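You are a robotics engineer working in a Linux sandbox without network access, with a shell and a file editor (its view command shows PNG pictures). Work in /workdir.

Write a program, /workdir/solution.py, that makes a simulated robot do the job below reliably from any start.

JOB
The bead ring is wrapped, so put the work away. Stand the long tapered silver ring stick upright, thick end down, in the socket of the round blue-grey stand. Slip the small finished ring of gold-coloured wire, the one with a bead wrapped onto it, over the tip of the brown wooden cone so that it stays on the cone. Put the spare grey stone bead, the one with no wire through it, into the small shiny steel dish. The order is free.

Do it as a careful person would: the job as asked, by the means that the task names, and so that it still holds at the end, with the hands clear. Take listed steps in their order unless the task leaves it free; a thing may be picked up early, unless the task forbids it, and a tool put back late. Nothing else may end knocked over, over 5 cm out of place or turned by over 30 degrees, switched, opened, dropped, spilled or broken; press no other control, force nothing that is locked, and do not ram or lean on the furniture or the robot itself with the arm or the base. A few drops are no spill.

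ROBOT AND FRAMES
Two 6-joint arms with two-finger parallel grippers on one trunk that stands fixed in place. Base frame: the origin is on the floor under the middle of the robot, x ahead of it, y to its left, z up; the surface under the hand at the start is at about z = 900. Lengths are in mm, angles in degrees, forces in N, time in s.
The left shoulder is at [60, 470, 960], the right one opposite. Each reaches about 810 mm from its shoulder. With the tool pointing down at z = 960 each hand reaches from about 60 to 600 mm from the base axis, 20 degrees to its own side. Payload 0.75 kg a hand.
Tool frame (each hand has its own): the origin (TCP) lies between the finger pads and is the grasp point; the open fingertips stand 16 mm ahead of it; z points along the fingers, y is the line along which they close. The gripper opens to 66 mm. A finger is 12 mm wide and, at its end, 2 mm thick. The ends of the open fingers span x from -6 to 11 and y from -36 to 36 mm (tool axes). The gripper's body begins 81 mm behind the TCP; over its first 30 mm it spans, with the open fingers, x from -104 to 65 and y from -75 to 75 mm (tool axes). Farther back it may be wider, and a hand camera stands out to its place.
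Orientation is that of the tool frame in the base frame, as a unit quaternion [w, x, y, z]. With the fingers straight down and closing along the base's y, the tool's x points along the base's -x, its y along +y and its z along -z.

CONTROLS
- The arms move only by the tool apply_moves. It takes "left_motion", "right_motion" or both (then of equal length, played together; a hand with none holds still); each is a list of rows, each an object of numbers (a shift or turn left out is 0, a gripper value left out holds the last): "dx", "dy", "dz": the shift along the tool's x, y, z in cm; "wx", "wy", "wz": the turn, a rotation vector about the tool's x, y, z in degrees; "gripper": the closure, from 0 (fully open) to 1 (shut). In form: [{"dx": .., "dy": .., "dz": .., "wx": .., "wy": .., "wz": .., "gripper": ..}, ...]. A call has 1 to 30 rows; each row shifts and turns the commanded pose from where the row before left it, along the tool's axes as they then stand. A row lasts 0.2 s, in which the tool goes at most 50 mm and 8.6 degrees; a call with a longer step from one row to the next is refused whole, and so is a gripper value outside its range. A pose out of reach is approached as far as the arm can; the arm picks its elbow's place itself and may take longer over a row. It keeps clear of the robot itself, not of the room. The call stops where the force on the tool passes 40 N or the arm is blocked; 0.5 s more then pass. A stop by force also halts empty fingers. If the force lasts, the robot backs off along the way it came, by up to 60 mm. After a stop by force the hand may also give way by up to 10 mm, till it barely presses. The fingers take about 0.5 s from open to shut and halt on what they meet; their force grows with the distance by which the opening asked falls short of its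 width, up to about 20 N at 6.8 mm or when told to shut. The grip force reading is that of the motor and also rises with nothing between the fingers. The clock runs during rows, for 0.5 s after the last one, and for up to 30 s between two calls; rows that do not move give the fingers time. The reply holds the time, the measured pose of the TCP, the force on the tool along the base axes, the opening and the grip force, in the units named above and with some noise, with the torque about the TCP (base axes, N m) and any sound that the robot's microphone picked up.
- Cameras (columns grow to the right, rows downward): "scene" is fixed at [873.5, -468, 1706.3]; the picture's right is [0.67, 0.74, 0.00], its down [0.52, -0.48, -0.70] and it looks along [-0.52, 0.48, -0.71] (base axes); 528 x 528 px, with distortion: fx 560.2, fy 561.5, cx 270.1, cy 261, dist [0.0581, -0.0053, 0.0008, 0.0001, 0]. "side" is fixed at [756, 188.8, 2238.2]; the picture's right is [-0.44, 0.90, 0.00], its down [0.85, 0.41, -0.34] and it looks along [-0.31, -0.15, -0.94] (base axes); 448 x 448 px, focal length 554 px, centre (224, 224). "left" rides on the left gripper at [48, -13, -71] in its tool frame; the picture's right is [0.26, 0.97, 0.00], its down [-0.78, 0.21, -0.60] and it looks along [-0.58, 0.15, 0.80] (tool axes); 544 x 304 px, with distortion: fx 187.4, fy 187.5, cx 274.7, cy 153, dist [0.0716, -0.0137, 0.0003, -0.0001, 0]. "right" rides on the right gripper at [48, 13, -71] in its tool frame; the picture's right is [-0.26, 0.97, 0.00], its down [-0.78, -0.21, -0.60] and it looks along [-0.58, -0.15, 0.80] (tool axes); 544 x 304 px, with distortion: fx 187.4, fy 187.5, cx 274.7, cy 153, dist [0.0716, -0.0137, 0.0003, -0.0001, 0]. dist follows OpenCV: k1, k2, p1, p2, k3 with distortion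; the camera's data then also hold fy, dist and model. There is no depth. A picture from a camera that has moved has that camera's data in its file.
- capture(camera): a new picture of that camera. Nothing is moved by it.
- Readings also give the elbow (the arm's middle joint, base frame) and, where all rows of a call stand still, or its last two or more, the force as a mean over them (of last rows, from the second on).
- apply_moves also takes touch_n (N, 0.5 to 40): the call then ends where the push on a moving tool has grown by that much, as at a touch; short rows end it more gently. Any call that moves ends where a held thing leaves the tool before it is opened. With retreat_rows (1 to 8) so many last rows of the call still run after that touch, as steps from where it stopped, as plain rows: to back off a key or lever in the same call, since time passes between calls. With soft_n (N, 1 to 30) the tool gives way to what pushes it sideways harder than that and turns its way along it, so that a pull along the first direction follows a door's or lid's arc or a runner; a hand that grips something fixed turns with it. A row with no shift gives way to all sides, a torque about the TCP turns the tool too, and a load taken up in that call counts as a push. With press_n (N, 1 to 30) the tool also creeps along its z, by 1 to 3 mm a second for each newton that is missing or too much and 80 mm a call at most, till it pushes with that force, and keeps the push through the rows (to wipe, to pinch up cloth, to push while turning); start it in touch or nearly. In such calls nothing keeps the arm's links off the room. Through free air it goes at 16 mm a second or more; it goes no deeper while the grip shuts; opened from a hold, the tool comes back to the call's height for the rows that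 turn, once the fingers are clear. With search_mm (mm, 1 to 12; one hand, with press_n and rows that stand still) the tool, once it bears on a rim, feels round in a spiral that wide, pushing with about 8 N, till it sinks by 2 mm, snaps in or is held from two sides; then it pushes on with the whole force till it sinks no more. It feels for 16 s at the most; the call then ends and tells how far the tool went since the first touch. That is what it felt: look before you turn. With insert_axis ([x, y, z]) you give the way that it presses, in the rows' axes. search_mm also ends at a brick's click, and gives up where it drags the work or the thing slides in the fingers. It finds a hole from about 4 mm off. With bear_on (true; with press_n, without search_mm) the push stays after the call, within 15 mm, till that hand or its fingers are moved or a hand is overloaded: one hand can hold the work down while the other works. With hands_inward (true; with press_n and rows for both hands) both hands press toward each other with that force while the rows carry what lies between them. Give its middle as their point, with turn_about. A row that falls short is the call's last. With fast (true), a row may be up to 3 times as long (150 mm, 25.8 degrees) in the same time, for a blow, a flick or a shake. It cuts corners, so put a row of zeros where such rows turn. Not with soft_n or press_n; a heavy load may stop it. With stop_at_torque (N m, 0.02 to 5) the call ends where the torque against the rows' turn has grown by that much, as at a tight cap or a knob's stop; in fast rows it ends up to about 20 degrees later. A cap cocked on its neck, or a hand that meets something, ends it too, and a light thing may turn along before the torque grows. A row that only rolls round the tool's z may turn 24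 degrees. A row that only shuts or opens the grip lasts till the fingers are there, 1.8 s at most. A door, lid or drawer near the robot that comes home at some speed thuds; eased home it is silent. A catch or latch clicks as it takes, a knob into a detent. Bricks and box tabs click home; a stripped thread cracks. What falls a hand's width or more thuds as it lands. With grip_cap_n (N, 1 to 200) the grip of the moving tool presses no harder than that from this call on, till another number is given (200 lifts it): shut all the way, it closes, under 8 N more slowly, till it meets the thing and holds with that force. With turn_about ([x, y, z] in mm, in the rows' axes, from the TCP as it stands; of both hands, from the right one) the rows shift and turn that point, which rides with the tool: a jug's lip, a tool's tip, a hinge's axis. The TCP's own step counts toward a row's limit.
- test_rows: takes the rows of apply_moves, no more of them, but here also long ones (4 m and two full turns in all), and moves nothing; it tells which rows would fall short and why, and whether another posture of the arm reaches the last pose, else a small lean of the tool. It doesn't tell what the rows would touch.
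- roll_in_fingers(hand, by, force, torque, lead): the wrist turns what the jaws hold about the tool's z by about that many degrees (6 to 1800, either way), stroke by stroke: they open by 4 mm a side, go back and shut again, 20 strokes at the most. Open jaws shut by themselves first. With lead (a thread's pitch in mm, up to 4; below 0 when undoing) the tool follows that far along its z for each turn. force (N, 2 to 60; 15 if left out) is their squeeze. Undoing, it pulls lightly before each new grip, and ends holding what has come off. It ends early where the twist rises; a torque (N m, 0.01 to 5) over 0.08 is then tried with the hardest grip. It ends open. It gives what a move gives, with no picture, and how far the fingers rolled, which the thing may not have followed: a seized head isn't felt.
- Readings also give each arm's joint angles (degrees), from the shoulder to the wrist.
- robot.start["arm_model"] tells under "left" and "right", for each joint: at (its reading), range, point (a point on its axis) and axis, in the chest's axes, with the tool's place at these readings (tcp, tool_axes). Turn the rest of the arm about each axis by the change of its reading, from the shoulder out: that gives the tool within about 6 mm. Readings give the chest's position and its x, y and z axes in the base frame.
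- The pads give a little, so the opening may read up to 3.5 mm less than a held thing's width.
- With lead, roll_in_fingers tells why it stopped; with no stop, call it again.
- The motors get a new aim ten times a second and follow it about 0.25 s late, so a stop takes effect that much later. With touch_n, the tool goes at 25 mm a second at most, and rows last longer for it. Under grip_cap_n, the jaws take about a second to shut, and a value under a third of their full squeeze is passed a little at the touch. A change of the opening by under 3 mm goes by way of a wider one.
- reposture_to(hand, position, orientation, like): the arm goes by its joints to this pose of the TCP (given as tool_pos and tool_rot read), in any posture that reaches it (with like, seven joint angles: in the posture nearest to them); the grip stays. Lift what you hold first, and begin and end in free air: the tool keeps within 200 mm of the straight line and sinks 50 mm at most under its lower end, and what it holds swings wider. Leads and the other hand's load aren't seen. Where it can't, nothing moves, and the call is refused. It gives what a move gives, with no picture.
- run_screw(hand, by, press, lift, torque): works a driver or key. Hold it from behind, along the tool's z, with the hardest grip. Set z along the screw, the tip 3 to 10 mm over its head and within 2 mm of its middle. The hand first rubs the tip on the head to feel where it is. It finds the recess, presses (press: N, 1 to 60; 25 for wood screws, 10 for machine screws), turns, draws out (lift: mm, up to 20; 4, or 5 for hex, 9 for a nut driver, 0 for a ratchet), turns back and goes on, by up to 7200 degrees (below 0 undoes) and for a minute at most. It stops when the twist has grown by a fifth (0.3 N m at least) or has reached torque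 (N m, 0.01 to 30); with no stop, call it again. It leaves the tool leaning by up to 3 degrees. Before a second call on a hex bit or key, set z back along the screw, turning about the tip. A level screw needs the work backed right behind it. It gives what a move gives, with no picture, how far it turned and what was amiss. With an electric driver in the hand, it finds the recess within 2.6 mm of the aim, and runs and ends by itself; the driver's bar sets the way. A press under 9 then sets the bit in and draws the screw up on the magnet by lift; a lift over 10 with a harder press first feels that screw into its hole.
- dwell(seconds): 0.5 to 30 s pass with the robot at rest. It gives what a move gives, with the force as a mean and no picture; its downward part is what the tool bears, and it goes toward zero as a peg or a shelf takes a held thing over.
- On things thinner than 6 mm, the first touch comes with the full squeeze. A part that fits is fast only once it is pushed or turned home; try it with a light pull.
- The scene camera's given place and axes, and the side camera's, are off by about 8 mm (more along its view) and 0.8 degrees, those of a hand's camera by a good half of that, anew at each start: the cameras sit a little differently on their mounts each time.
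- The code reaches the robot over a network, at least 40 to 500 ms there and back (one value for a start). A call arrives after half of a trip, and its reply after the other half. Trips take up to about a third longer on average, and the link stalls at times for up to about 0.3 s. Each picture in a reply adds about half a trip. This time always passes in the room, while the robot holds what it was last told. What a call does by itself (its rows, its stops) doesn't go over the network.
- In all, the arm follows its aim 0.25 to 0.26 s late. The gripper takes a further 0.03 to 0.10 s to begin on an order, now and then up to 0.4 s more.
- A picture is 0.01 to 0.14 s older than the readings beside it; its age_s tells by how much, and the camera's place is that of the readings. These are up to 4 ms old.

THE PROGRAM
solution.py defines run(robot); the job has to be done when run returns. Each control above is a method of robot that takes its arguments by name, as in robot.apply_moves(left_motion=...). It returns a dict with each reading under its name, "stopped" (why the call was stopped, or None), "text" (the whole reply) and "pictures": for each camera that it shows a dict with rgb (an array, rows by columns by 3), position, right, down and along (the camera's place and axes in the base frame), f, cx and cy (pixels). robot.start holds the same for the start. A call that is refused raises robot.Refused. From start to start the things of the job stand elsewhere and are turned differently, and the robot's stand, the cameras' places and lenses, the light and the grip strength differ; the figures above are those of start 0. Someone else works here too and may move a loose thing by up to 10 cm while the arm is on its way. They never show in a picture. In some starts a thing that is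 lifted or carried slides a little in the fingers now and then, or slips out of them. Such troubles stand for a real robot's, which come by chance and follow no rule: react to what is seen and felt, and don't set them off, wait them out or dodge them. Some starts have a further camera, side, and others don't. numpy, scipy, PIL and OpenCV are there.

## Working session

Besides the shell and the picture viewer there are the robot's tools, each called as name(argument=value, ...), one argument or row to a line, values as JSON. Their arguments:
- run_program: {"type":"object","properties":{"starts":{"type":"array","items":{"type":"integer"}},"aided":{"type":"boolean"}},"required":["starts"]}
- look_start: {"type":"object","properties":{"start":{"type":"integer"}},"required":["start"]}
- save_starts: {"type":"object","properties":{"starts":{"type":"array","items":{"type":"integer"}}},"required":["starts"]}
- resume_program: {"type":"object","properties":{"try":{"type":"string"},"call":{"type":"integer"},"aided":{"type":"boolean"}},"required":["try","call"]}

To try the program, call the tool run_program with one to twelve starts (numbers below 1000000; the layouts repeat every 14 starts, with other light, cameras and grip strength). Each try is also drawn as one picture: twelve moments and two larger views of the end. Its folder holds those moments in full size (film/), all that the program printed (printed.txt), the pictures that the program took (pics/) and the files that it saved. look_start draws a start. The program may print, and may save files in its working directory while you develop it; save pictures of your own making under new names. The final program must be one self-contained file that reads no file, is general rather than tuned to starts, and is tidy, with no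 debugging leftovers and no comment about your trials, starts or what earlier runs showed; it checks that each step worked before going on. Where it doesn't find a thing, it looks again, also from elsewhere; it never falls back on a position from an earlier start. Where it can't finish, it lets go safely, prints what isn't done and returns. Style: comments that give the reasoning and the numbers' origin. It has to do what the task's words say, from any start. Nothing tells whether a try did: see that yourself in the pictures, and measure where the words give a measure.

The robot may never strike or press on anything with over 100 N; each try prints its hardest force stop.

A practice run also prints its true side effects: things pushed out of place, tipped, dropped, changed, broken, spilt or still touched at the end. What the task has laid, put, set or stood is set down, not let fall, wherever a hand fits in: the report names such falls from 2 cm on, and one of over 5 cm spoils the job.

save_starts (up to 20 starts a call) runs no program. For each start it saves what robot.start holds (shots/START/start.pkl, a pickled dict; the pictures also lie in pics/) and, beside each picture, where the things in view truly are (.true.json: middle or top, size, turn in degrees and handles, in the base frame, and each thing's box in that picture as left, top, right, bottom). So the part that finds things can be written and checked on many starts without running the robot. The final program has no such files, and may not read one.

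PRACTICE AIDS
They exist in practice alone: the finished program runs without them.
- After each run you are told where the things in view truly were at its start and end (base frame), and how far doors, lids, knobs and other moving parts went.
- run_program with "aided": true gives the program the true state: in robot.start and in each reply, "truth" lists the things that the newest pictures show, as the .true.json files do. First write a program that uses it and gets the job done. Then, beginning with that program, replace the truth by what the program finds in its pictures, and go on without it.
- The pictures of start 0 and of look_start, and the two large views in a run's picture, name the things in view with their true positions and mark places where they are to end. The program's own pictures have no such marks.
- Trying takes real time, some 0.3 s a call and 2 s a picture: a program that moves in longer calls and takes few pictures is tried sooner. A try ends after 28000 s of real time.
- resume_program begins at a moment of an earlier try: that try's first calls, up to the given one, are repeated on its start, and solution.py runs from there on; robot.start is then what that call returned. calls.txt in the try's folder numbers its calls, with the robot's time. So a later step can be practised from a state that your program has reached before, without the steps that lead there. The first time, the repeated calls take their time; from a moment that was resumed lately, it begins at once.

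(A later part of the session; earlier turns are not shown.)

```bash
cd /workdir; cut -c1-260 runs/010_start0/printed.txt | head -150
```

```text
  1 l t=5 travel<inspect         to=[ 408.  333. 1030.] err=[ 1.4 -0.3 -2.1] res=[-0.3  0.5 -0.2  0.4  0.  -0.4] sag=[ 0.2 -0.3  0.1 -0.2 -0.   0.2] f=[ 0.  1. -1.] gap=66.0
  LOOK 2 l ('cone',) ok 2.0s fing:0.99 [m1 d3.2 n60 r0.29] stand*:0.84 [m0 d3.6 n62 r0.21] cone*:0.81 [m0 d0.6 n62 r0.24] dish*:0.66 stand*:0.86
  3 l t=11 travel<inspect         to=[ 350.  186. 1030.] err=[-1.   1.9 -0.1] res=[-0.  -0.3  0.3 -0.2  0.2  0.3] sag=[ 0.2 -0.1 -0.1 -0.1 -0.1  0.1] f=[-2.  4. -3.] gap=66.0
  LOOK 4 l ('stand',) ok 1.3s stand:0.88 [m0 d3.6 n84 r0.20] cone:0.88 [m0 d0.3 n75 r0.23] dish*:0.99 stand*:0.88
  5 l t=16 travel<park            to=[ 300.  470. 1150.] err=[-0.5  0.2 -0.6] res=[-0.7 -0.2  0.2  0.8 -0.1 -0.5] sag=[ 0.6 -0.  -0.2 -0.6 -0.   0.4] f=[ 0.  0. -0.] gap=66.0
  6 r t=23 travel<inspect         to=[ 318.   93. 1031.] err=[  1.   -1.3 -12.5] res=[ 0.   0.9  0.3 -0.7  0.3 -0.4] sag=[-0.  -0.5 -0.2  0.4 -0.2  0.2] f=[ -7. -17.  -7.] gap=66.0
  LOOK 7 r ('stand',) ok 1.8s fing:0.90 [m2 d4.9 n59 r0.30] stand:0.82 [m1 d3.7 n101 r0.23] cone:0.84 [m1 d4.7 n79 r0.28] dish*:0.68 stand*:0.81
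  8 r t=38 travel<park            to=[ 300. -470. 1150.] err=[-0.3  2.   2.7] res=[ 0.  -0.2 -0.4  0.5  0.1  0.3] sag=[-0.  -0.4  0.   0.1 -0.3  0. ] f=[2. 0. 2.] gap=66.0
  9 l t=43 travel<inspect         to=[ 495.   90. 1031.] err=[-1.9 -2.6 -3.5] res=[ 0.4  0.6 -0.6 -0.5  0.7  0.3] sag=[ 0.3 -0.4  0.2 -0.3 -0.4  0.2] f=[-12.   9.  -8.] gap=66.0
  LOOK 10 l ('stick',) ok 2.6s lying_stick*:0.84 lying_stick*:0.83 lying_stick*:0.85 lying_stick*:0.49 lying_stick*:0.49 [m0 d1.4 n80 r0.27]
 11 l t=53 travel<park            to=[ 300.  470. 1150.] err=[1.2 0.8 0.2] res=[-0.6 -0.  -0.1  0.4 -0.2 -0.4] sag=[ 0.7 -0.4  0.2 -0.5 -0.3  0.5] f=[4. 2. 6.] gap=66.0
 12 r t=58 travel<inspect         to=[ 452. -159. 1030.] err=[ 1.2  0.1 -1.7] res=[ 0.   0.5 -0.5 -0.4  0.2 -0.1] sag=[-0.1 -0.7  0.3  0.3 -0.4  0.1] f=[5. 4. 3.] gap=66.0
  LOOK 13 r ('dish',) ok 0.6s dish*:0.87 stand*:0.43 [m0 d1.1 n72 r0.32]
 14 r t=64 travel<inspect         to=[ 255. -128. 1030.] err=[ 0.9  1.8 -5.2] res=[ 0.2  0.7  0.1 -0.3 -0.5  0.4] sag=[-0.2 -1.1  0.3  0.5 -0.1 -0.2] f=[ 6. 10.  2.] gap=66.0
  LOOK 15 r ('bead',) ok 1.8s stand:0.93 [m0 d2.2 n108 r0.26] dish:0.27 dish*:0.76 stand*:0.94 bead*:0.93 ring*:0.45 [m0 d0.0 n40 r0.18]
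 16 r t=71 travel<approach        to=[ 257. -118.  952.] err=[-0.3 -0.8  1.1] res=[ 0.  -0.3  0.3 -0.  -0.1  0.1] sag=[-0.2 -0.9  0.1  0.5 -0.1 -0.2] f=[3. 6. 1.] gap=32.0
  LOOK 17 r ('bead',) ok 0.6s dish:0.94 [m0 d1.4 n72 r0.33] bead:0.93 [m0 d0.4 n40 r0.23]
 18 r t=75 line<grasp             to=[ 257. -119.  930.] err=[ 0.6 -0.8  1.4] res=[-0.  -0.2  0.  -0.2  0.1  0.1] sag=[-0.2 -0.7  0.1  0.6 -0.1 -0.3] f=[0. 1. 0.] gap=32.0
 19 r t=78 line<grasp             to=[ 257. -119.  912.] err=[ 0.7 -0.7  4.9] res=[-0.2 -0.5 -0.2  0.1  0.6 -0.2] sag=[-0.2 -0.7  0.1  0.6 -0.1 -0.3] f=[ 3.  7. 10.] gap=32.6
 20 r t=80 grasp<take_bead        to=[ 258. -120.  917.] err=[-0.2 -0.   0.1] res=[0.  0.  0.  0.1 0.  0. ] sag=[-0.2 -0.7  0.1  0.6 -0.1 -0.3] f=[2. 5. 2.] gap=32.1
  LOOK 21 r ('bead',) ok 1.2s dish:0.00 bead:0.83 [m0 d0.5 n40 r0.22]
 22 r GRIP (0, 6) gap=10.9 gf=8.1 tip=[ 254.6 -120.4  900.2]
 23 r t=87 line<lift              to=[ 258. -121.  942.] err=[-0.9 -2.2 -4.6] res=[-0.1  0.4  0.3  0.2  0.2  0.1] sag=[-0.1 -1.  -0.1  0.5 -0.2 -0.4] f=[-2. -3. -5.] gap=10.9
 24 r t=91 travel<approach        to=[ 458. -154.  969.] err=[-0.1  0.1  3.5] res=[ 0.  -0.2 -0.3  0.   0.4 -0.5] sag=[-0.1 -0.9  0.1  0.5 -0.5 -0. ] f=[-4. -3. -1.] gap=10.9
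  LOOK 25 r ('dish',) ok 0.5s dish:0.63 [m0 d0.4 n55 r0.29] bead:0.33
 26 r t=96 line<put_bead          to=[ 459. -154.  924.] err=[0.4 0.2 1.5] res=[-0.1 -0.1 -0.1  0.1  0.1 -0. ] sag=[-0.1 -0.9  0.1  0.5 -0.5 -0. ] f=[-3. -3.  0.] gap=10.9
  LOOK 27 r ('dish',) ok 0.5s dish:0.48 [m1 d0.3 n43 r0.42] bead:0.23
 28 r GRIP (24.9,) gap=25.3 gf=0.0 tip=[ 456.3 -155.1  909.5]
 29 r t=101 line<let_go            to=[ 459. -153.  971.] err=[-0.9  0.  -7.5] res=[ 0.   0.6  0.4  0.3 -0.2 -0.1] sag=[-0.1 -1.2 -0.1  0.3 -0.3  0. ] f=[ 1.  2. -3.] gap=25.3
 30 r t=104 travel<inspect         to=[ 444. -165. 1030.] err=[ 2.8  0.1 -2. ] res=[-0.1  0.6 -0.7  0.   0.1  0.2] sag=[-0.1 -1.6  0.3  0.3 -0.4 -0.1] f=[15. 11.  5.] gap=65.6
  LOOK 31 r ('dish',) ok 0.3s dish:0.86 [m0 d0.7 n72 r0.27]
   FINDS [-1.04  1.76  0.    0.    0.   79.  ] 0.97
 32 r t=111 travel<park            to=[ 300. -470. 1150.] err=[-5.1  0.8  4.9] res=[ 0.1 -1.5  0.2  0.3 -0.1 -0.3] sag=[-0.1 -1.   0.2  0.2 -0.3  0.1] f=[-4.  0. -5.] gap=65.6
 33 l t=115 travel<inspect         to=[ 313.  317. 1030.] err=[ 0.2 -1.2  0.3] res=[ 0.3 -0.3  0.2 -0.3 -0.5  0.4] sag=[ 0.5 -0.2  0.1 -0.3  0.   0.2] f=[ 3. -1.  2.] gap=66.0
  LOOK 34 l ('ring',) ok 1.7s stand:0.41 cone:0.93 [m0 d0.9 n77 r0.20] ring*:0.80 [m0 d1.3 n53 r0.44]
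 36 l t=125 travel<approach        to=[310. 300. 952.] err=[-2.6 -1.  -0.3] res=[ 0.3 -0.2  0.2  0.   0.1 -0.3] sag=[ 0.3 -0.1 -0.  -0.3 -0.1  0.4] f=[-4.  3. -5.] gap=38.1
  LOOK 37 l ('ring',) ok 0.7s stand:0.81 [m1 d1.6 n44 r0.33] ring:0.85 [m0 d0.3 n52 r0.49]
 38 l t=129 line<grasp             to=[310. 300. 930.] err=[ 0.4 -1.5  0.8] res=[ 0.3  0.  -0.2 -0.1  0.   0.3] sag=[ 0.1 -0.1  0.1 -0.3 -0.1  0.2] f=[-2.  1. -2.] gap=38.1
 39 l t=132 line<grasp             to=[310. 300. 912.] err=[ 0.5 -1.3  3.5] res=[ 0.1 -0.4 -0.4  0.1  0.3 -0.1] sag=[ 0.1 -0.1  0.1 -0.3 -0.1  0.2] f=[ 2. -1.  9.] gap=38.5
 40 l t=134 grasp<take_ring        to=[311. 298. 916.] err=[-0.4  0.4  0. ] res=[0.  0.  0.  0.  0.1 0. ] sag=[ 0.1 -0.1  0.1 -0.3 -0.1  0.2] f=[-1.  1. -0.] gap=38.1
  LOOK 41 l ('ring',) ok 0.5s ring:0.79 [m0 d0.2 n52 r0.63]
 42 l GRIP (0, 10) gap=19.9 gf=9.2 tip=[314.1 298.2 899.7]
 43 l t=140 line<lift              to=[311. 298. 941.] err=[-1.2  0.6 -2.6] res=[ 0.1  0.2  0.3 -0.  -0.3 -0.1] sag=[ 0.1 -0.2 -0.1 -0.2  0.1  0.3] f=[-0.  0. -2.] gap=19.9
  LOOK 44 l ('ring',) ok 0.5s stand:0.81 [m0 d0.4 n43 r0.34] ring:0.74 [m1 d0.8 n43 r0.31]
 46 l t=149 travel<approach        to=[ 421.  320. 1015.] err=[-1.2  0.8 -1.2] res=[-0.1  0.1 -0.  -0.   0.4  0.2] sag=[ 0.1 -0.2 -0.1 -0.2 -0.2  0.2] f=[ 0.  1. -0.] gap=19.6
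  LOOK 47 l ('cone',) ok 1.1s stand:0.79 [m0 d0.7 n45 r0.25] cone:0.60 [m0 d0.3 n46 r0.38] ring:0.65 [m2 d0.3 n25 r0.42]
 48 l t=153 line<put_ring          to=[ 421.  320. 1000.] err=[ 0.3 -1.6 -0.1] res=[ 0.1 -0.  -0.   0.3 -0.2 -0.2] sag=[ 0.1 -0.2 -0.  -0.4 -0.   0.3] f=[ 2. -1. -1.] gap=19.6
 49 l t=156 line<settle            to=[ 421.  320. 1000.] err=[-0.5  0.2 -0.1] res=[-0.  -0.  -0.   0.1  0.1 -0.1] sag=[ 0.1 -0.2 -0.  -0.5 -0.1  0.3] f=[ 4. -3.  3.] gap=19.6
  LOOK 50 l ('cone',) ok 1.1s stand:0.70 [m0 d0.2 n41 r0.25] cone:0.77 [m0 d0.3 n56 r0.28] ring:0.66 [m2 d0.1 n26 r0.42]
 51 l t=160 line<put_ring          to=[422. 320. 966.] err=[ 2.2 -0.1 -0.7] res=[-0.1  0.3 -0.3 -0.1 -0.1  0.2] sag=[ 0.1 -0.2 -0.  -0.5 -0.1  0.3] f=[ 4. -1.  0.] gap=19.6
  LOOK 52 l ('cone',) ok 1.2s stand:0.54 [m0 d0.5 n31 r0.35] cone:0.65 [m0 d0.2 n53 r0.30] ring:0.52 [m1 d0.2 n18 r0.58]
 53 l GRIP (35.6,) gap=35.7 gf=0.1 tip=[420.9 321.5 948.2]
 54 l t=167 line<let_go            to=[ 424.  320. 1010.] err=[ 0.7  0.7 -4. ] res=[-0.1  0.5  0.2 -0.1 -0.1 -0.1] sag=[ 0.2 -0.5 -0.1 -0.5 -0.1  0.4] f=[ 4. -1. -2.] gap=35.7
 55 l t=169 travel<inspect         to=[ 406.  327. 1030.] err=[ 1.3  0.1 -1.1] res=[-0.2  0.5 -0.4  0.2  0.3 -0.4] sag=[ 0.3 -0.8  0.1 -0.5 -0.2  0.6] f=[ 5. -3.  1.] gap=65.4
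  LOOK 56 l ('cone',) ok 0.7s stand:0.85 [m0 d0.2 n57 r0.21] cone:0.83 [m0 d0.2 n61 r0.22]
   FINDS [ -0.73  -0.17  -2.39   0.     0.   170.53] 0.59
 57 l t=174 travel<inspect         to=[ 349.  189. 1030.] err=[0.3 1.6 3. ] res=[ 0.1 -0.4 -0.1 -0.5  0.2  0.7] sag=[ 0.2 -0.6  0.2 -0.2 -0.4  0.2] f=[-1.  4. -1.] gap=65.4
  LOOK 58 l ('stand',) ok 0.7s stand:0.88 [m0 d0.3 n85 r0.19] cone:0.77 [m0 d0.2 n71 r0.28]
 59 l t=179 travel<inspect         to=[ 491.   79. 1031.] err=[-1.1 -1.6 -0.1] res=[ 0.2 -0.   0.   0.  -0.1 -0.2] sag=[ 0.1 -0.6  0.2 -0.3 -0.3  0.3] f=[-13.  12.  -8.] gap=65.4
  LOOK 60 l ('stick',) ok 0.7s dish:0.46 [m0 d1.7 n36 r0.14] lying_stick:0.85 [m0 d0.7 n88 r0.40]
 61 l t=185 travel<approach        to=[530.  36. 958.] err=[ 0.4 -1.4  0.2] res=[ 0.   0.3 -0.5  0.2 -0.  -0.1] sag=[ 0.1 -0.7  0.5 -0.4 -0.3  0.4] f=[-4.  7. -1.] gap=51.8
  LOOK 62 l ('stick',) ok 0.4s lying_stick:0.79 [m2 d3.1 n63 r0.61]
 63 l t=188 line<grasp             to=[529.  37. 938.] err=[ 1.  -1.   0.5] res=[ 0.1  0.2 -0.5 -0.2  0.   0.2] sag=[ 0.1 -0.8  0.8 -0.3 -0.3  0.3] f=[ 6. -5.  2.] gap=51.8
 64 l t=191 line<grasp             to=[529.  37. 924.] err=[-1.7  0.7 -2.6] res=[ 0.1 -0.1  0.6  0.2  0.   0.1] sag=[ 0.1 -0.8  0.8 -0.3 -0.3  0.3] f=[-10.  12.  -3.] gap=51.8
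 65 l t=193 grasp<draw_near        to=[527.  37. 921.] err=[-0.8  0.8 -3.2] res=[ 0.   0.   0.6  0.  -0.3  0.1] sag=[ 0.1 -0.8  0.8 -0.3 -0.3  0.3] f=[  8. -10.   2.] gap=51.8
  LOOK 66 l ('stick',) ok 0.4s lying_stick:0.64 [m1 d2.4 n71 r0.50]
 67 l GRIP (0, 200) gap=24.6 gf=20.6 tip=[531.9  37.3 904.2]
 68 l t=201 line<draw_near         to=[525.  37. 927.] err=[-2.2  1.2 -7.8] res=[ 0.1  0.3  0.7  0.1  0.  -0.1] sag=[ 0.  -1.   0.4 -0.3 -0.3  0.3] f=[-8. 11. -5.] gap=24.6
 69 l t=206 line<draw_near         to=[323.  93. 927.] err=[ 0.4  1.6 -1.6] res=[-0.   0.1  0.2 -0.2 -0.1  0.3] sag=[ 0.  -1.1  0.2 -0.2 -0.3  0.1] f=[ 3. -9. -2.] gap=24.7
 70 l t=208 line<draw_near         to=[322.  92. 920.] err=[1.2 0.5 3.8] res=[-0.1 -0.6  0.2 -0.3 -0.1 -0. ] sag=[ 0.  -1.1  0.2 -0.2 -0.3  0.1] f=[ 1.  2. -3.] gap=24.7
 71 l GRIP (52.7,) gap=53.0 gf=0.1 tip=[330.6  92.3 908.4]
 72 l t=212 line<let_go            to=[324.  92. 959.] err=[-0.3  2.1  0.4] res=[-0.  -0.5  0.6 -0.1 -0.3 -0.4] sag=[ 0.  -0.8 -0.1 -0.1 -0.1  0.3] f=[ 0. -0. -4.] gap=53.0
  LOOK 73 l ('stick',) ok 1.1s stand:0.54 [m1 d1.3 n70 r0.44] cone:0.49 [m2 d1.1 n47 r0.41] dish:0.01 lying_stick:0.81 [m0 d0.5 n74 r0.57]
 74 l t=218 travel<approach        to=[409.  93. 956.] err=[-0.6 -0.3  5.3] res=[ 0.1 -0.7  0.1  0.   0.  -0. ] sag=[-0.  -0.4 -0.2 -0.1 -0.1  0.3] f=[-8.  9. -3.] gap=50.0
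  LOOK 75 l ('stick',) ok 1.0s stand:0.82 [m0 d0.6 n47 r0.21] cone:0.78 [m0 d0.2 n30 r0.25] lying_stick:0.58 [m1 d0.4 n53 r0.46]
 76 l t=222 line<grasp             to=[408.  93. 935.] err=[ 0.8 -0.7  2.1] res=[-0.  -0.1 -0.1  0.1 -0.1  0.4] sag=[ 0.  -0.3 -0.1 -0.2 -0.   0.1] f=[-3.  4. -1.] gap=50.0
 77 l t=224 line<grasp             to=[408.  93. 921.] err=[ 0.4 -0.2  1.6] res=[-0.   0.  -0.3  0.1  0.3 -0.2] sag=[ 0.  -0.3 -0.1 -0.2 -0.   0.1] f=[-10.  11.  -4.] gap=50.0
 78 l t=226 grasp<take_stick       to=[409.  92. 923.] err=[0.3 0.1 0.5] res=[ 0.   0.  -0.1  0.   0.   0. ] sag=[ 0.  -0.3 -0.1 -0.2 -0.   0.1] f=[-5.  5. -2.] gap=50.0
  LOOK 79 l ('stick',) ok 0.7s stand:0.58 [m1 d0.5 n29 r0.73] lying_stick:0.60 [m2 d1.0 n51 r0.56]
 80 l GRIP (0, 200) gap=21.9 gf=19.9 tip=[407.   92.4 906.3]
 81 l t=232 line<lift              to=[410.  92. 973.] err=[ -0.1   0.9 -11.2] res=[-0.   1.2  0.2 -0.1  0.1 -0.2] sag=[ 0.  -0.9 -0.2 -0.2 -0.1  0.2] f=[ 2. -3. -4.] gap=21.9
  LOOK 82 l ('stick',) ok 1.3s stand:0.88 [m1 d0.9 n50 r0.19] cone:0.84 [m0 d0.2 n34 r0.32] raised_stick:0.71 [m1 d1.4 n130 r0.56]
 84 l t=245 travel<put_stick       to=[ 370.  206. 1103.] err=[-0.8  1.4  4.4] res=[-0.  -0.6  0.   0.1 -0.2  0.2] sag=[ 0.  -0.5 -0.2 -0.2 -0.   0.1] f=[ 2.  0. -5.] gap=21.9
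 85 r t=252 travel<watch           to=[ 379.   75. 1050.] err=[ 2.3 -1.9 -0.2] res=[-0.  -0.3  0.2 -0.8 -0.2  0.2] sag=[-0.1 -0.8  0.   0.6 -0.2  0. ] f=[-3. -4. -2.] gap=65.6
  LOOK 86 r ('stand', 'stick') ok 1.4s stand:0.90 [m0 d2.3 n91 r0.26] cone:0.92 [m0 d0.5 n90 r0.26] raised_stick:0.98 [m3 d2.3 n130 r0.64]
   OFFSET [-0.39 -3.81 39.27] axis [10.5  12.12 55.01] held [   3.07   -0.12   13.7  -180.     -3.47  180.01] stand [359.69 177.94 900.2 ]
 87 r t=258 travel<watch           to=[ 316.   82. 1051.] err=[  0.4   1.2 -10.3] res=[ 0.1  0.9  0.1 -0.1 -0.   0.2] sag=[-0.1 -1.3 -0.   0.7 -0.2 -0.1] f=[ 9. 16.  4.] gap=65.6
  LOOK 88 r ('stand', 'stick') ok 1.3s stand:0.82 [m0 d0.5 n100 r0.19] cone:0.69 [m0 d0.2 n66 r0.28] raised_stick:0.92 [m1 d1.0 n110 r0.54]
   OFFSET [-0.36 -4.8  39.47] axis [10.5  12.16 55.  ] held [   3.09   -0.07   14.06 -180.     -3.4   180.02] stand [359.7  177.97 900.2 ]
 89 l t=263 line<put_stick         to=[ 369.  208. 1080.] err=[-0.6 -1.4 -0.1] res=[-0.1  0.1 -0.1 -0.8  0.   0.6] sag=[ 0.1 -0.6 -0.2  0.3 -0.  -0.2] f=[ 1. -3. -3.] gap=21.9
 90 l t=265 line<settle            to=[ 369.  208. 1080.] err=[ 0.1 -0.2  0.8] res=[-0.1  0.  -0.  -0.3 -0.2  0.2] sag=[ 0.1 -0.6 -0.2  0.5  0.1 -0.4] f=[ 4. -4. -3.] gap=21.9
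  LOOK 91 r ('stand', 'stick') ok 0.9s stand:0.83 [m0 d0.1 n102 r0.28] cone:0.43 cone*:0.44 raised_stick:0.93 [m0 d0.4 n127 r0.53]
   OFFSET [-1.73 -2.6  12.66] axis [10.83 11.28 55.13] held [   3.16   -0.07   14.1  -180.     -3.38  180.02] stand [359.7  177.96 900.2 ]
 92 l t=269 line<put_stick         to=[ 369.  208. 1072.] err=[-0.6 -0.4  1.5] res=[ 0.  -0.1 -0.1 -0.2  0.1 -0. ] sag=[ 0.1 -0.5 -0.1  0.6  0.  -0.4] f=[ 1. -4. -2.] gap=21.9
  LOOK 93 r ('stand', 'stick') ok 1.0s stand:0.76 [m0 d0.2 n95 r0.23] cone:0.44 cone*:0.45 raised_stick:0.94 [m0 d0.4 n130 r0.48]
   OFFSET [-2.46 -2.69  5.08] axis [10.78 11.17 55.16] held [   3.26   -0.07   14.11 -180.     -3.37  180.03] stand [359.72 177.97 900.2 ]
 94 l t=273 line<push              to=[ 369.  208. 1065.] err=[0.7 1.9 1.5] res=[ 0.  -0.4 -0.   0.9  0.4 -0.4] sag=[ 0.1 -0.5 -0.1  0.6  0.  -0.4] f=[ 5.  1. -5.] gap=21.9
 95 l t=275 line<push              to=[ 372.  212. 1061.] err=[-0.9 -0.   1.5] res=[ 0.3 -0.2  0.   0.4  0.2  0.7] sag=[ 0.1 -0.5 -0.1  0.6  0.  -0.4] f=[ 3. -2. -4.] gap=21.9
 96 l t=278 line<push              to=[ 372.  211. 1056.] err=[-0.5  0.8  5.7] res=[-0.1 -0.7 -0.1 -0.  -0.   0.8] sag=[ 0.1 -0.5 -0.1  0.6  0.  -0.4] f=[ 2. -4. -6.] gap=21.9
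  LOOK 97 r ('stand', 'stick') ok 1.2s stand:0.78 [m0 d0.3 n93 r0.20] cone:0.53 [m0 d0.6 n48 r0.38] raised_stick:0.93 [m5 d0.6 n139 r0.54]
   OFFSET [-0.53 -0.48 -5.78] axis [11.23 12.37 54.81] held [   2.72   -0.04   14.35 -180.     -3.44  180.03] stand [360.37 177.73 900.21]
 98 l t=284 line<push              to=[ 350.  188. 1051.] err=[0.1 1.3 1.6] res=[-0.1 -0.5  0.1  0.2  0.3 -0.1] sag=[ 0.1 -0.5 -0.1  0.6  0.  -0.4] f=[ 4. -1. -4.] gap=21.9
  LOOK 99 r ('stand', 'stick') ok 1.6s stand:0.79 [m0 d0.2 n93 r0.20] cone:0.29 raised_stick:0.87 [m1 d0.9 n117 r0.46]
   OFFSET [  0.22   1.22 -20.6 ] axis [ 0.12  0.12 57.3 ] held [   2.65   -0.03   14.41 -180.     -3.47  180.03] stand [360.08 177.82 900.21]
100 l t=291 line<push              to=[ 350.  188. 1020.] err=[ 0.4 -0.3  3.1] res=[-0.1 -0.5 -0.2 -0.2  0.3 -0.2] sag=[ 0.1 -0.5 -0.1  0.6  0.  -0.4] f=[-0. -2. -6.] gap=21.9
  LOOK 101 r ('stand', 'stick') ok 1.2s stand:0.74 [m0 d0.3 n93 r0.22] cone:0.36 raised_stick:0.78 [m3 d1.2 n118 r0.52]
   OFFSET [  1.35   0.71 -49.38] axis [-0.08 -0.01 57.3 ] held [   2.55   -0.02   14.49 -180.     -3.5   180.02] stand [359.88 177.26 900.21]
102 l t=294 put_stick<attempt      to=[ 351.  188. 1023.] err=[-0.   0.2 -0.5] res=[ 0.3 -0.1  0.   0.6  0.2 -0.2] sag=[ 0.1 -0.5 -0.1  0.6  0.  -0.4] f=[  2.  -2. -11.] gap=21.9
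103 l GRIP (66,) gap=66.0 gf=0.1 tip=[ 362.8  176.7 1021.9]
104 l t=299 line<put_stick         to=[ 300.  237. 1020.] err=[1.  1.4 6.8] res=[-0.  -1.  -0.2  0.4  0.2 -0.4] sag=[ 0.1  0.1  0.   0.3 -0.1 -0.2] f=[ 2. -0. -1.] gap=66.0
105 l t=306 travel<park            to=[ 300.  470. 1150.] err=[ 0.2  0.6 -3.1] res=[-1.1  0.3  0.4  1.2 -0.  -1.2] sag=[ 0.7 -0.  -0.2 -0.3 -0.1  0.4] f=[ 1. -1. -1.] gap=66.0
106 r t=309 travel<watch           to=[ 316.   82. 1050.] err=[ 0.6  0.6 -4.8] res=[-0.   0.3  0.3  0.1 -0.2 -0. ] sag=[-0.1 -1.5 -0.2  0.6 -0.1 -0.1] f=[ 9. 19.  6.] gap=65.6
  LOOK 107 r ('stand',) ok 1.0s stand:0.79 [m0 d0.1 n93 r0.20] cone:0.45 cone*:0.45
   FINDS [-3.85  4.18 -1.92  0.   -0.45 -0.33] 0.81
   STANDS [-3.85  4.18 -1.92  0.   -0.45 -0.33] 0.8063239775251008
108 r t=316 travel<park            to=[ 300. -470. 1150.] err=[-3.9  1.5  8.3] res=[-0.1 -1.2 -0.7  0.6  0.3 -0.4] sag=[-0.  -0.9  0.2  0.3 -0.3  0.1] f=[1. 0. 3.] gap=65.6
left mount [-0.33  2.8  -1.25 -0.07  0.11  0.04] [0.29 0.28 0.42 0.12 0.15 0.11]
left offsets [-0.44  0.27 -0.29  1.7   0.41 -1.55] [0.14 0.16 0.22 0.15 0.17 0.24]
left play [-0.  0. -0.  0.  0.  0.] [0.12 0.2  0.2  0.35 0.35 0.45]
right mount [ 2.23 -1.27  4.22 -0.17 -0.13  0.31] [0.43 0.38 0.44 0.19 0.24 0.11]
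right offsets [ 0.68  0.04 -0.1  -2.23  0.48 -2.  ] [0.14 0.25 0.37 0.26 0.29 0.36]
right play [ 0.  0.  0. -0.  0.  0.] [0.12 0.2  0.2  0.35 0.35 0.45]
stand [359.88 177.32 900.21   0.     0.     0.  ] [1.22 1.33 0.2  0.   0.   0.  ]
cone [419.98 321.09 899.87  -0.     0.     0.  ] [0.98 1.04 0.24 0.   0.   0.  ]
stick [ 361.1   178.17 1020.99 -119.85  -89.95   76.01] [0. 0. 0. 0. 0. 0.]
dish [ 455.77 -155.15  899.91    0.      0.      0.  ] [1.36 1.31 0.29 0.   0.   0.  ]
bead [ 456.11 -155.59  912.21    0.22   -0.31   37.75] [0. 0. 0. 0. 0. 0.]
ring [409.41 325.56 952.97  -1.12  -7.34 161.97] [0. 0. 0. 0. 0. 0.]
CPU 59.0117348
```

View /workdir/runs/010_start1/film.png

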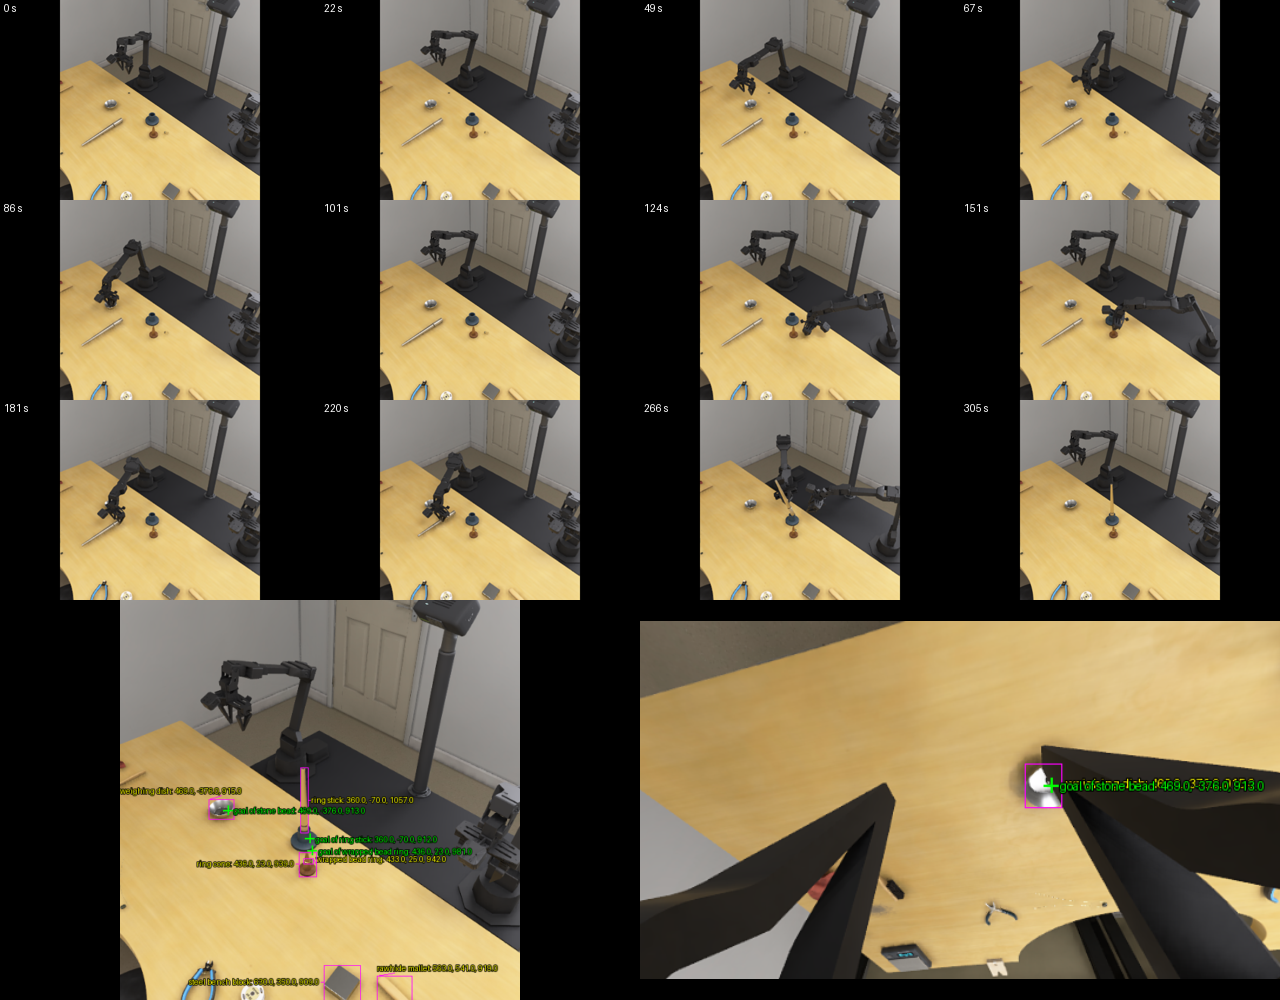

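```bash
cd /workdir; cp -r src src_v2; cut -c1-230 runs/010_start1/printed.txt | grep -v '^ *[0-9]* [lr] t=' | head -90
```

```text
  LOOK 3 l ('cone',) ok 1.6s fing:0.90 [m2 d3.8 n55 r0.31] stand*:0.53 cone*:0.71 [m1 d1.8 n72 r0.26]
  LOOK 5 l ('stand',) ok 1.6s stand*:0.91 [m0 d0.3 n94 r0.17] cone:0.87 [m1 d4.1 n76 r0.19] dish*:0.76 stand*:0.91
  LOOK 8 r ('stand',) ok 2.0s fing:0.97 [m3 d5.3 n60 r0.46] stand:0.62 [m2 d8.1 n80 r0.33] cone:0.84 [m0 d4.3 n85 r0.31] dish*:0.86 stand*:0.72
  LOOK 10 r ('stick',) ok 3.3s lying_stick*:0.82 lying_stick*:0.82 lying_stick*:0.82 lying_stick*:0.49 lying_stick*:0.49 [m0 d1.2 n78 r0.59]
  LOOK 12 r ('dish',) ok 1.1s dish*:0.78 [m0 d0.4 n72 r0.25]
  LOOK 14 r ('bead',) ok 0.9s dish:0.77 [m1 d1.6 n68 r0.41] bead*:0.89 ring*:0.41 [m0 d0.2 n40 r0.24]
  LOOK 16 r ('bead',) ok 1.4s dish:0.06 bead:0.90 [m1 d1.9 n40 r0.21]
  LOOK 20 r ('bead',) ok 1.1s dish:0.00 bead:0.80 [m1 d1.3 n40 r0.32]
 21 r GRIP (0, 6) gap=10.9 gf=13.8 tip=[ 287.1 -402.8  900.4]
  LOOK 24 r ('dish',) ok 0.5s dish:0.62 [m0 d0.7 n55 r0.22] bead:0.29
  LOOK 26 r ('dish',) ok 0.4s dish:0.51 [m1 d1.1 n47 r0.28] bead:0.17
 27 r GRIP (24.9,) gap=24.5 gf=0.1 tip=[ 470.7 -371.8  907.9]
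  LOOK 30 r ('dish',) ok 0.3s dish:0.78 [m0 d0.9 n72 r0.28]
   FINDS [ 1.09  1.56  0.    0.    0.   84.23] 0.95
  LOOK 32 r ('ring',) MISS 0.6s dish:0.75 [m0 d0.9 n67 r0.41]
  LOOK 37 l ('ring',) ok 1.9s stand:0.25 cone:0.79 [m0 d0.7 n72 r0.19] ring*:0.87 ring*:0.43 [m0 d0.2 n53 r0.48]
  LOOK 40 l ('ring',) ok 0.4s ring:0.78 [m2 d1.9 n49 r0.52]
  LOOK 44 l ('ring',) ok 0.6s ring:0.67 [m0 d0.7 n40 r0.50]
 45 l GRIP (0, 10) gap=19.5 gf=7.8 tip=[370.3  72.8 901.3]
  LOOK 47 l ('ring',) ok 0.5s ring:0.75 [m7 d2.8 n44 r0.37]
  LOOK 50 l ('cone',) ok 0.8s cone:0.76 [m0 d0.3 n42 r0.19] ring:0.75 [m3 d0.5 n43 r0.46]
  LOOK 53 l ('cone',) ok 1.1s stand:0.84 [m0 d0.9 n62 r0.24] cone:0.68 [m0 d0.3 n46 r0.35] ring:0.71 [m1 d0.3 n45 r0.45]
  LOOK 55 l ('cone',) ok 0.9s stand:0.58 [m1 d0.9 n40 r0.31] cone:0.77 [m2 d1.0 n73 r0.26] ring:0.54 [m1 d0.3 n37 r0.58]
 56 l GRIP (35.5,) gap=35.7 gf=0.0 tip=[439.2  21.6 954.3]
  LOOK 59 l ('cone',) ok 0.7s stand:0.46 [m0 d0.4 n57 r0.20] cone:0.80 [m0 d0.4 n71 r0.32]
   FINDS [ -0.65   0.48  -1.91   0.     0.   140.97] 0.57
  LOOK 62 r ('stand',) ok 0.7s stand:0.71 [m1 d2.5 n79 r0.31] cone:0.81 [m0 d0.5 n85 r0.28]
  LOOK 64 r ('stick',) ok 0.4s lying_stick:0.80 [m0 d1.5 n72 r0.64]
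  LOOK 66 r ('stick',) ok 0.3s lying_stick:0.86 [m1 d2.3 n75 r0.76]
  LOOK 71 r ('stick',) ok 0.4s lying_stick:0.89 [m4 d2.4 n76 r0.57]
 72 r GRIP (0, 200) gap=24.7 gf=32.1 tip=[ 535.8 -206.8  909.3]
 76 r GRIP (52.7,) gap=52.7 gf=0.0 tip=[ 431.6 -208.3  909.2]
  LOOK 78 r ('stick',) ok 1.1s dish:0.32 lying_stick:0.85 [m1 d1.5 n78 r0.76]
  LOOK 80 r ('stick',) ok 0.6s dish:0.73 [m1 d2.2 n25 r0.65] lying_stick:0.67 [m1 d1.5 n54 r0.64]
  LOOK 85 r ('stick',) ok 0.3s lying_stick:0.64 [m4 d2.1 n55 r0.66]
 86 r GRIP (0, 200) gap=21.5 gf=32.0 tip=[ 506.4 -204.4  906.8]
  LOOK 88 r ('stick',) ok 0.9s dish:0.76 [m0 d0.8 n28 r0.65] raised_stick:0.57 [m24 d4.2 n64 r0.85]
  LOOK 92 l ('stand', 'stick') ok 0.9s stand:0.91 [m0 d0.9 n110 r0.20] raised_stick:0.80 [m17 d5.1 n89 r0.77]
   OFFSET [-10.62  -1.76  34.92] axis [14.46 -8.89 54.73] held [   5.59    3.47   14.64  179.62   -5.05 -183.9 ] stand [362.84 -69.51 899.98]
  LOOK 94 l ('stand', 'stick') ok 1.3s stand:0.93 [m0 d1.2 n110 r0.21] cone:0.87 [m0 d0.6 n80 r0.34] raised_stick:0.84 [m9 d4.1 n118 r0.46]
   OFFSET [-10.64  -2.3   36.08] axis [ 13.62 -10.59  54.64] held [   5.71    3.81   12.41  179.62   -3.68 -184.03] stand [363.07 -69.63 900.03]
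  LOOK 99 l ('stand', 'stick') ok 1.2s stand:0.89 [m0 d0.3 n105 r0.26] cone:0.88 [m0 d0.1 n81 r0.31] raised_stick:0.86 [m1 d1.1 n135 r0.50]
   OFFSET [-2.99  1.92 13.27] axis [12.54 -9.81 55.04] held [   5.72    3.83   12.32  179.62   -3.66 -184.03] stand [363.14 -69.57 900.02]
  LOOK 102 l ('stand', 'stick') ok 1.0s stand:0.84 [m0 d0.2 n96 r0.18] cone:0.88 [m0 d0.1 n81 r0.26] raised_stick:0.87 [m1 d0.5 n140 r0.41]
   OFFSET [-3.78  2.71  2.78] axis [12.89 -9.31 55.05] held [   5.73    3.84   12.23  179.62   -3.61 -184.04] stand [363.06 -69.54 900.02]
  LOOK 106 l ('stand', 'stick') ok 0.8s stand:0.81 [m0 d0.2 n97 r0.20] cone:0.88 [m0 d0.1 n81 r0.28] raised_stick:0.86 [m13 d1.5 n148 r0.58]
   OFFSET [ 1.08 -1.29 -7.27] axis [12.54 -9.97 55.02] held [   5.73    3.8    12.45  179.62   -3.84 -184.03] stand [362.62 -68.84 900.03]
  LOOK 108 l ('stand', 'stick') ok 1.7s stand:0.81 [m0 d0.3 n96 r0.25] cone:0.88 [m0 d0.1 n81 r0.28] raised_stick:0.79 [m23 d2.0 n115 r0.64]
   OFFSET [  3.18  -3.5  -19.72] axis [ 0.24 -0.08 57.3 ] held [   5.72    3.76   12.89  179.62   -4.28 -183.91] stand [363.56 -68.92 900.05]
  LOOK 110 l ('stand', 'stick') ok 0.8s stand:0.80 [m0 d0.2 n96 r0.29] cone:0.88 [m0 d0.1 n81 r0.28] raised_stick:0.73 [m5 d1.7 n116 r0.58]
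   OFFSET [  3.74  -3.9  -50.96] axis [-0.57  0.3  57.3 ] held [   5.71    3.73   13.1   179.62   -4.43 -183.86] stand [363.45 -69.03 900.05]
112 r GRIP (66,) gap=66.0 gf=0.1 tip=[ 370.9  -72.3 1022. ]
  LOOK 116 l ('stand',) ok 0.7s stand:0.79 [m0 d0.6 n94 r0.32] cone:0.86 [m1 d0.6 n80 r0.33]
   FINDS [ 1.31  4.4   3.22  0.    1.16 -2.53] 0.79
   STANDS [ 1.31  4.4   3.22  0.    1.16 -2.53] 0.7888726691182457
left mount [ 0.44  2.56  2.44 -0.2  -0.33  0.17] [0.44 0.41 0.45 0.23 0.24 0.12]
left offsets [-0.51 -0.06  0.07  1.51 -1.17 -1.51] [0.17 0.24 0.36 0.27 0.34 0.41]
left play [-0.  0.  0.  0.  0. -0.] [0.12 0.2  0.2  0.35 0.35 0.45]
right mount [ 0.36 -3.38  1.95  0.8  -0.36 -0.26] [0.44 0.37 0.42 0.22 0.24 0.11]
right offsets [-0.64 -0.8   0.7   2.64 -1.52  2.73] [0.17 0.22 0.31 0.22 0.25 0.32]
right play [-0. -0.  0.  0.  0.  0.] [0.12 0.2  0.2  0.35 0.35 0.45]
cone [440.38  22.79 900.    -0.    -0.     0.  ] [1.42 1.24 0.25 0.   0.   0.  ]
stand [363.57 -69.29 900.05  -0.    -0.     0.  ] [1.54 1.23 0.25 0.   0.   0.  ]
stick [ 365.95  -72.37 1019.08  -98.1   -89.25  149.9 ] [0. 0. 0. 0. 0. 0.]
dish [ 468.79 -374.36  900.01    0.      0.      0.  ] [1.62 1.49 0.29 0.   0.   0.  ]
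bead [ 471.73 -372.35  910.15   -0.13    0.11   13.29] [0. 0. 0. 0. 0. 0.]
ring [428.66  30.16 950.17   6.15  18.67 144.14] [0. 0. 0. 0. 0. 0.]
CPU 59.668867273
```

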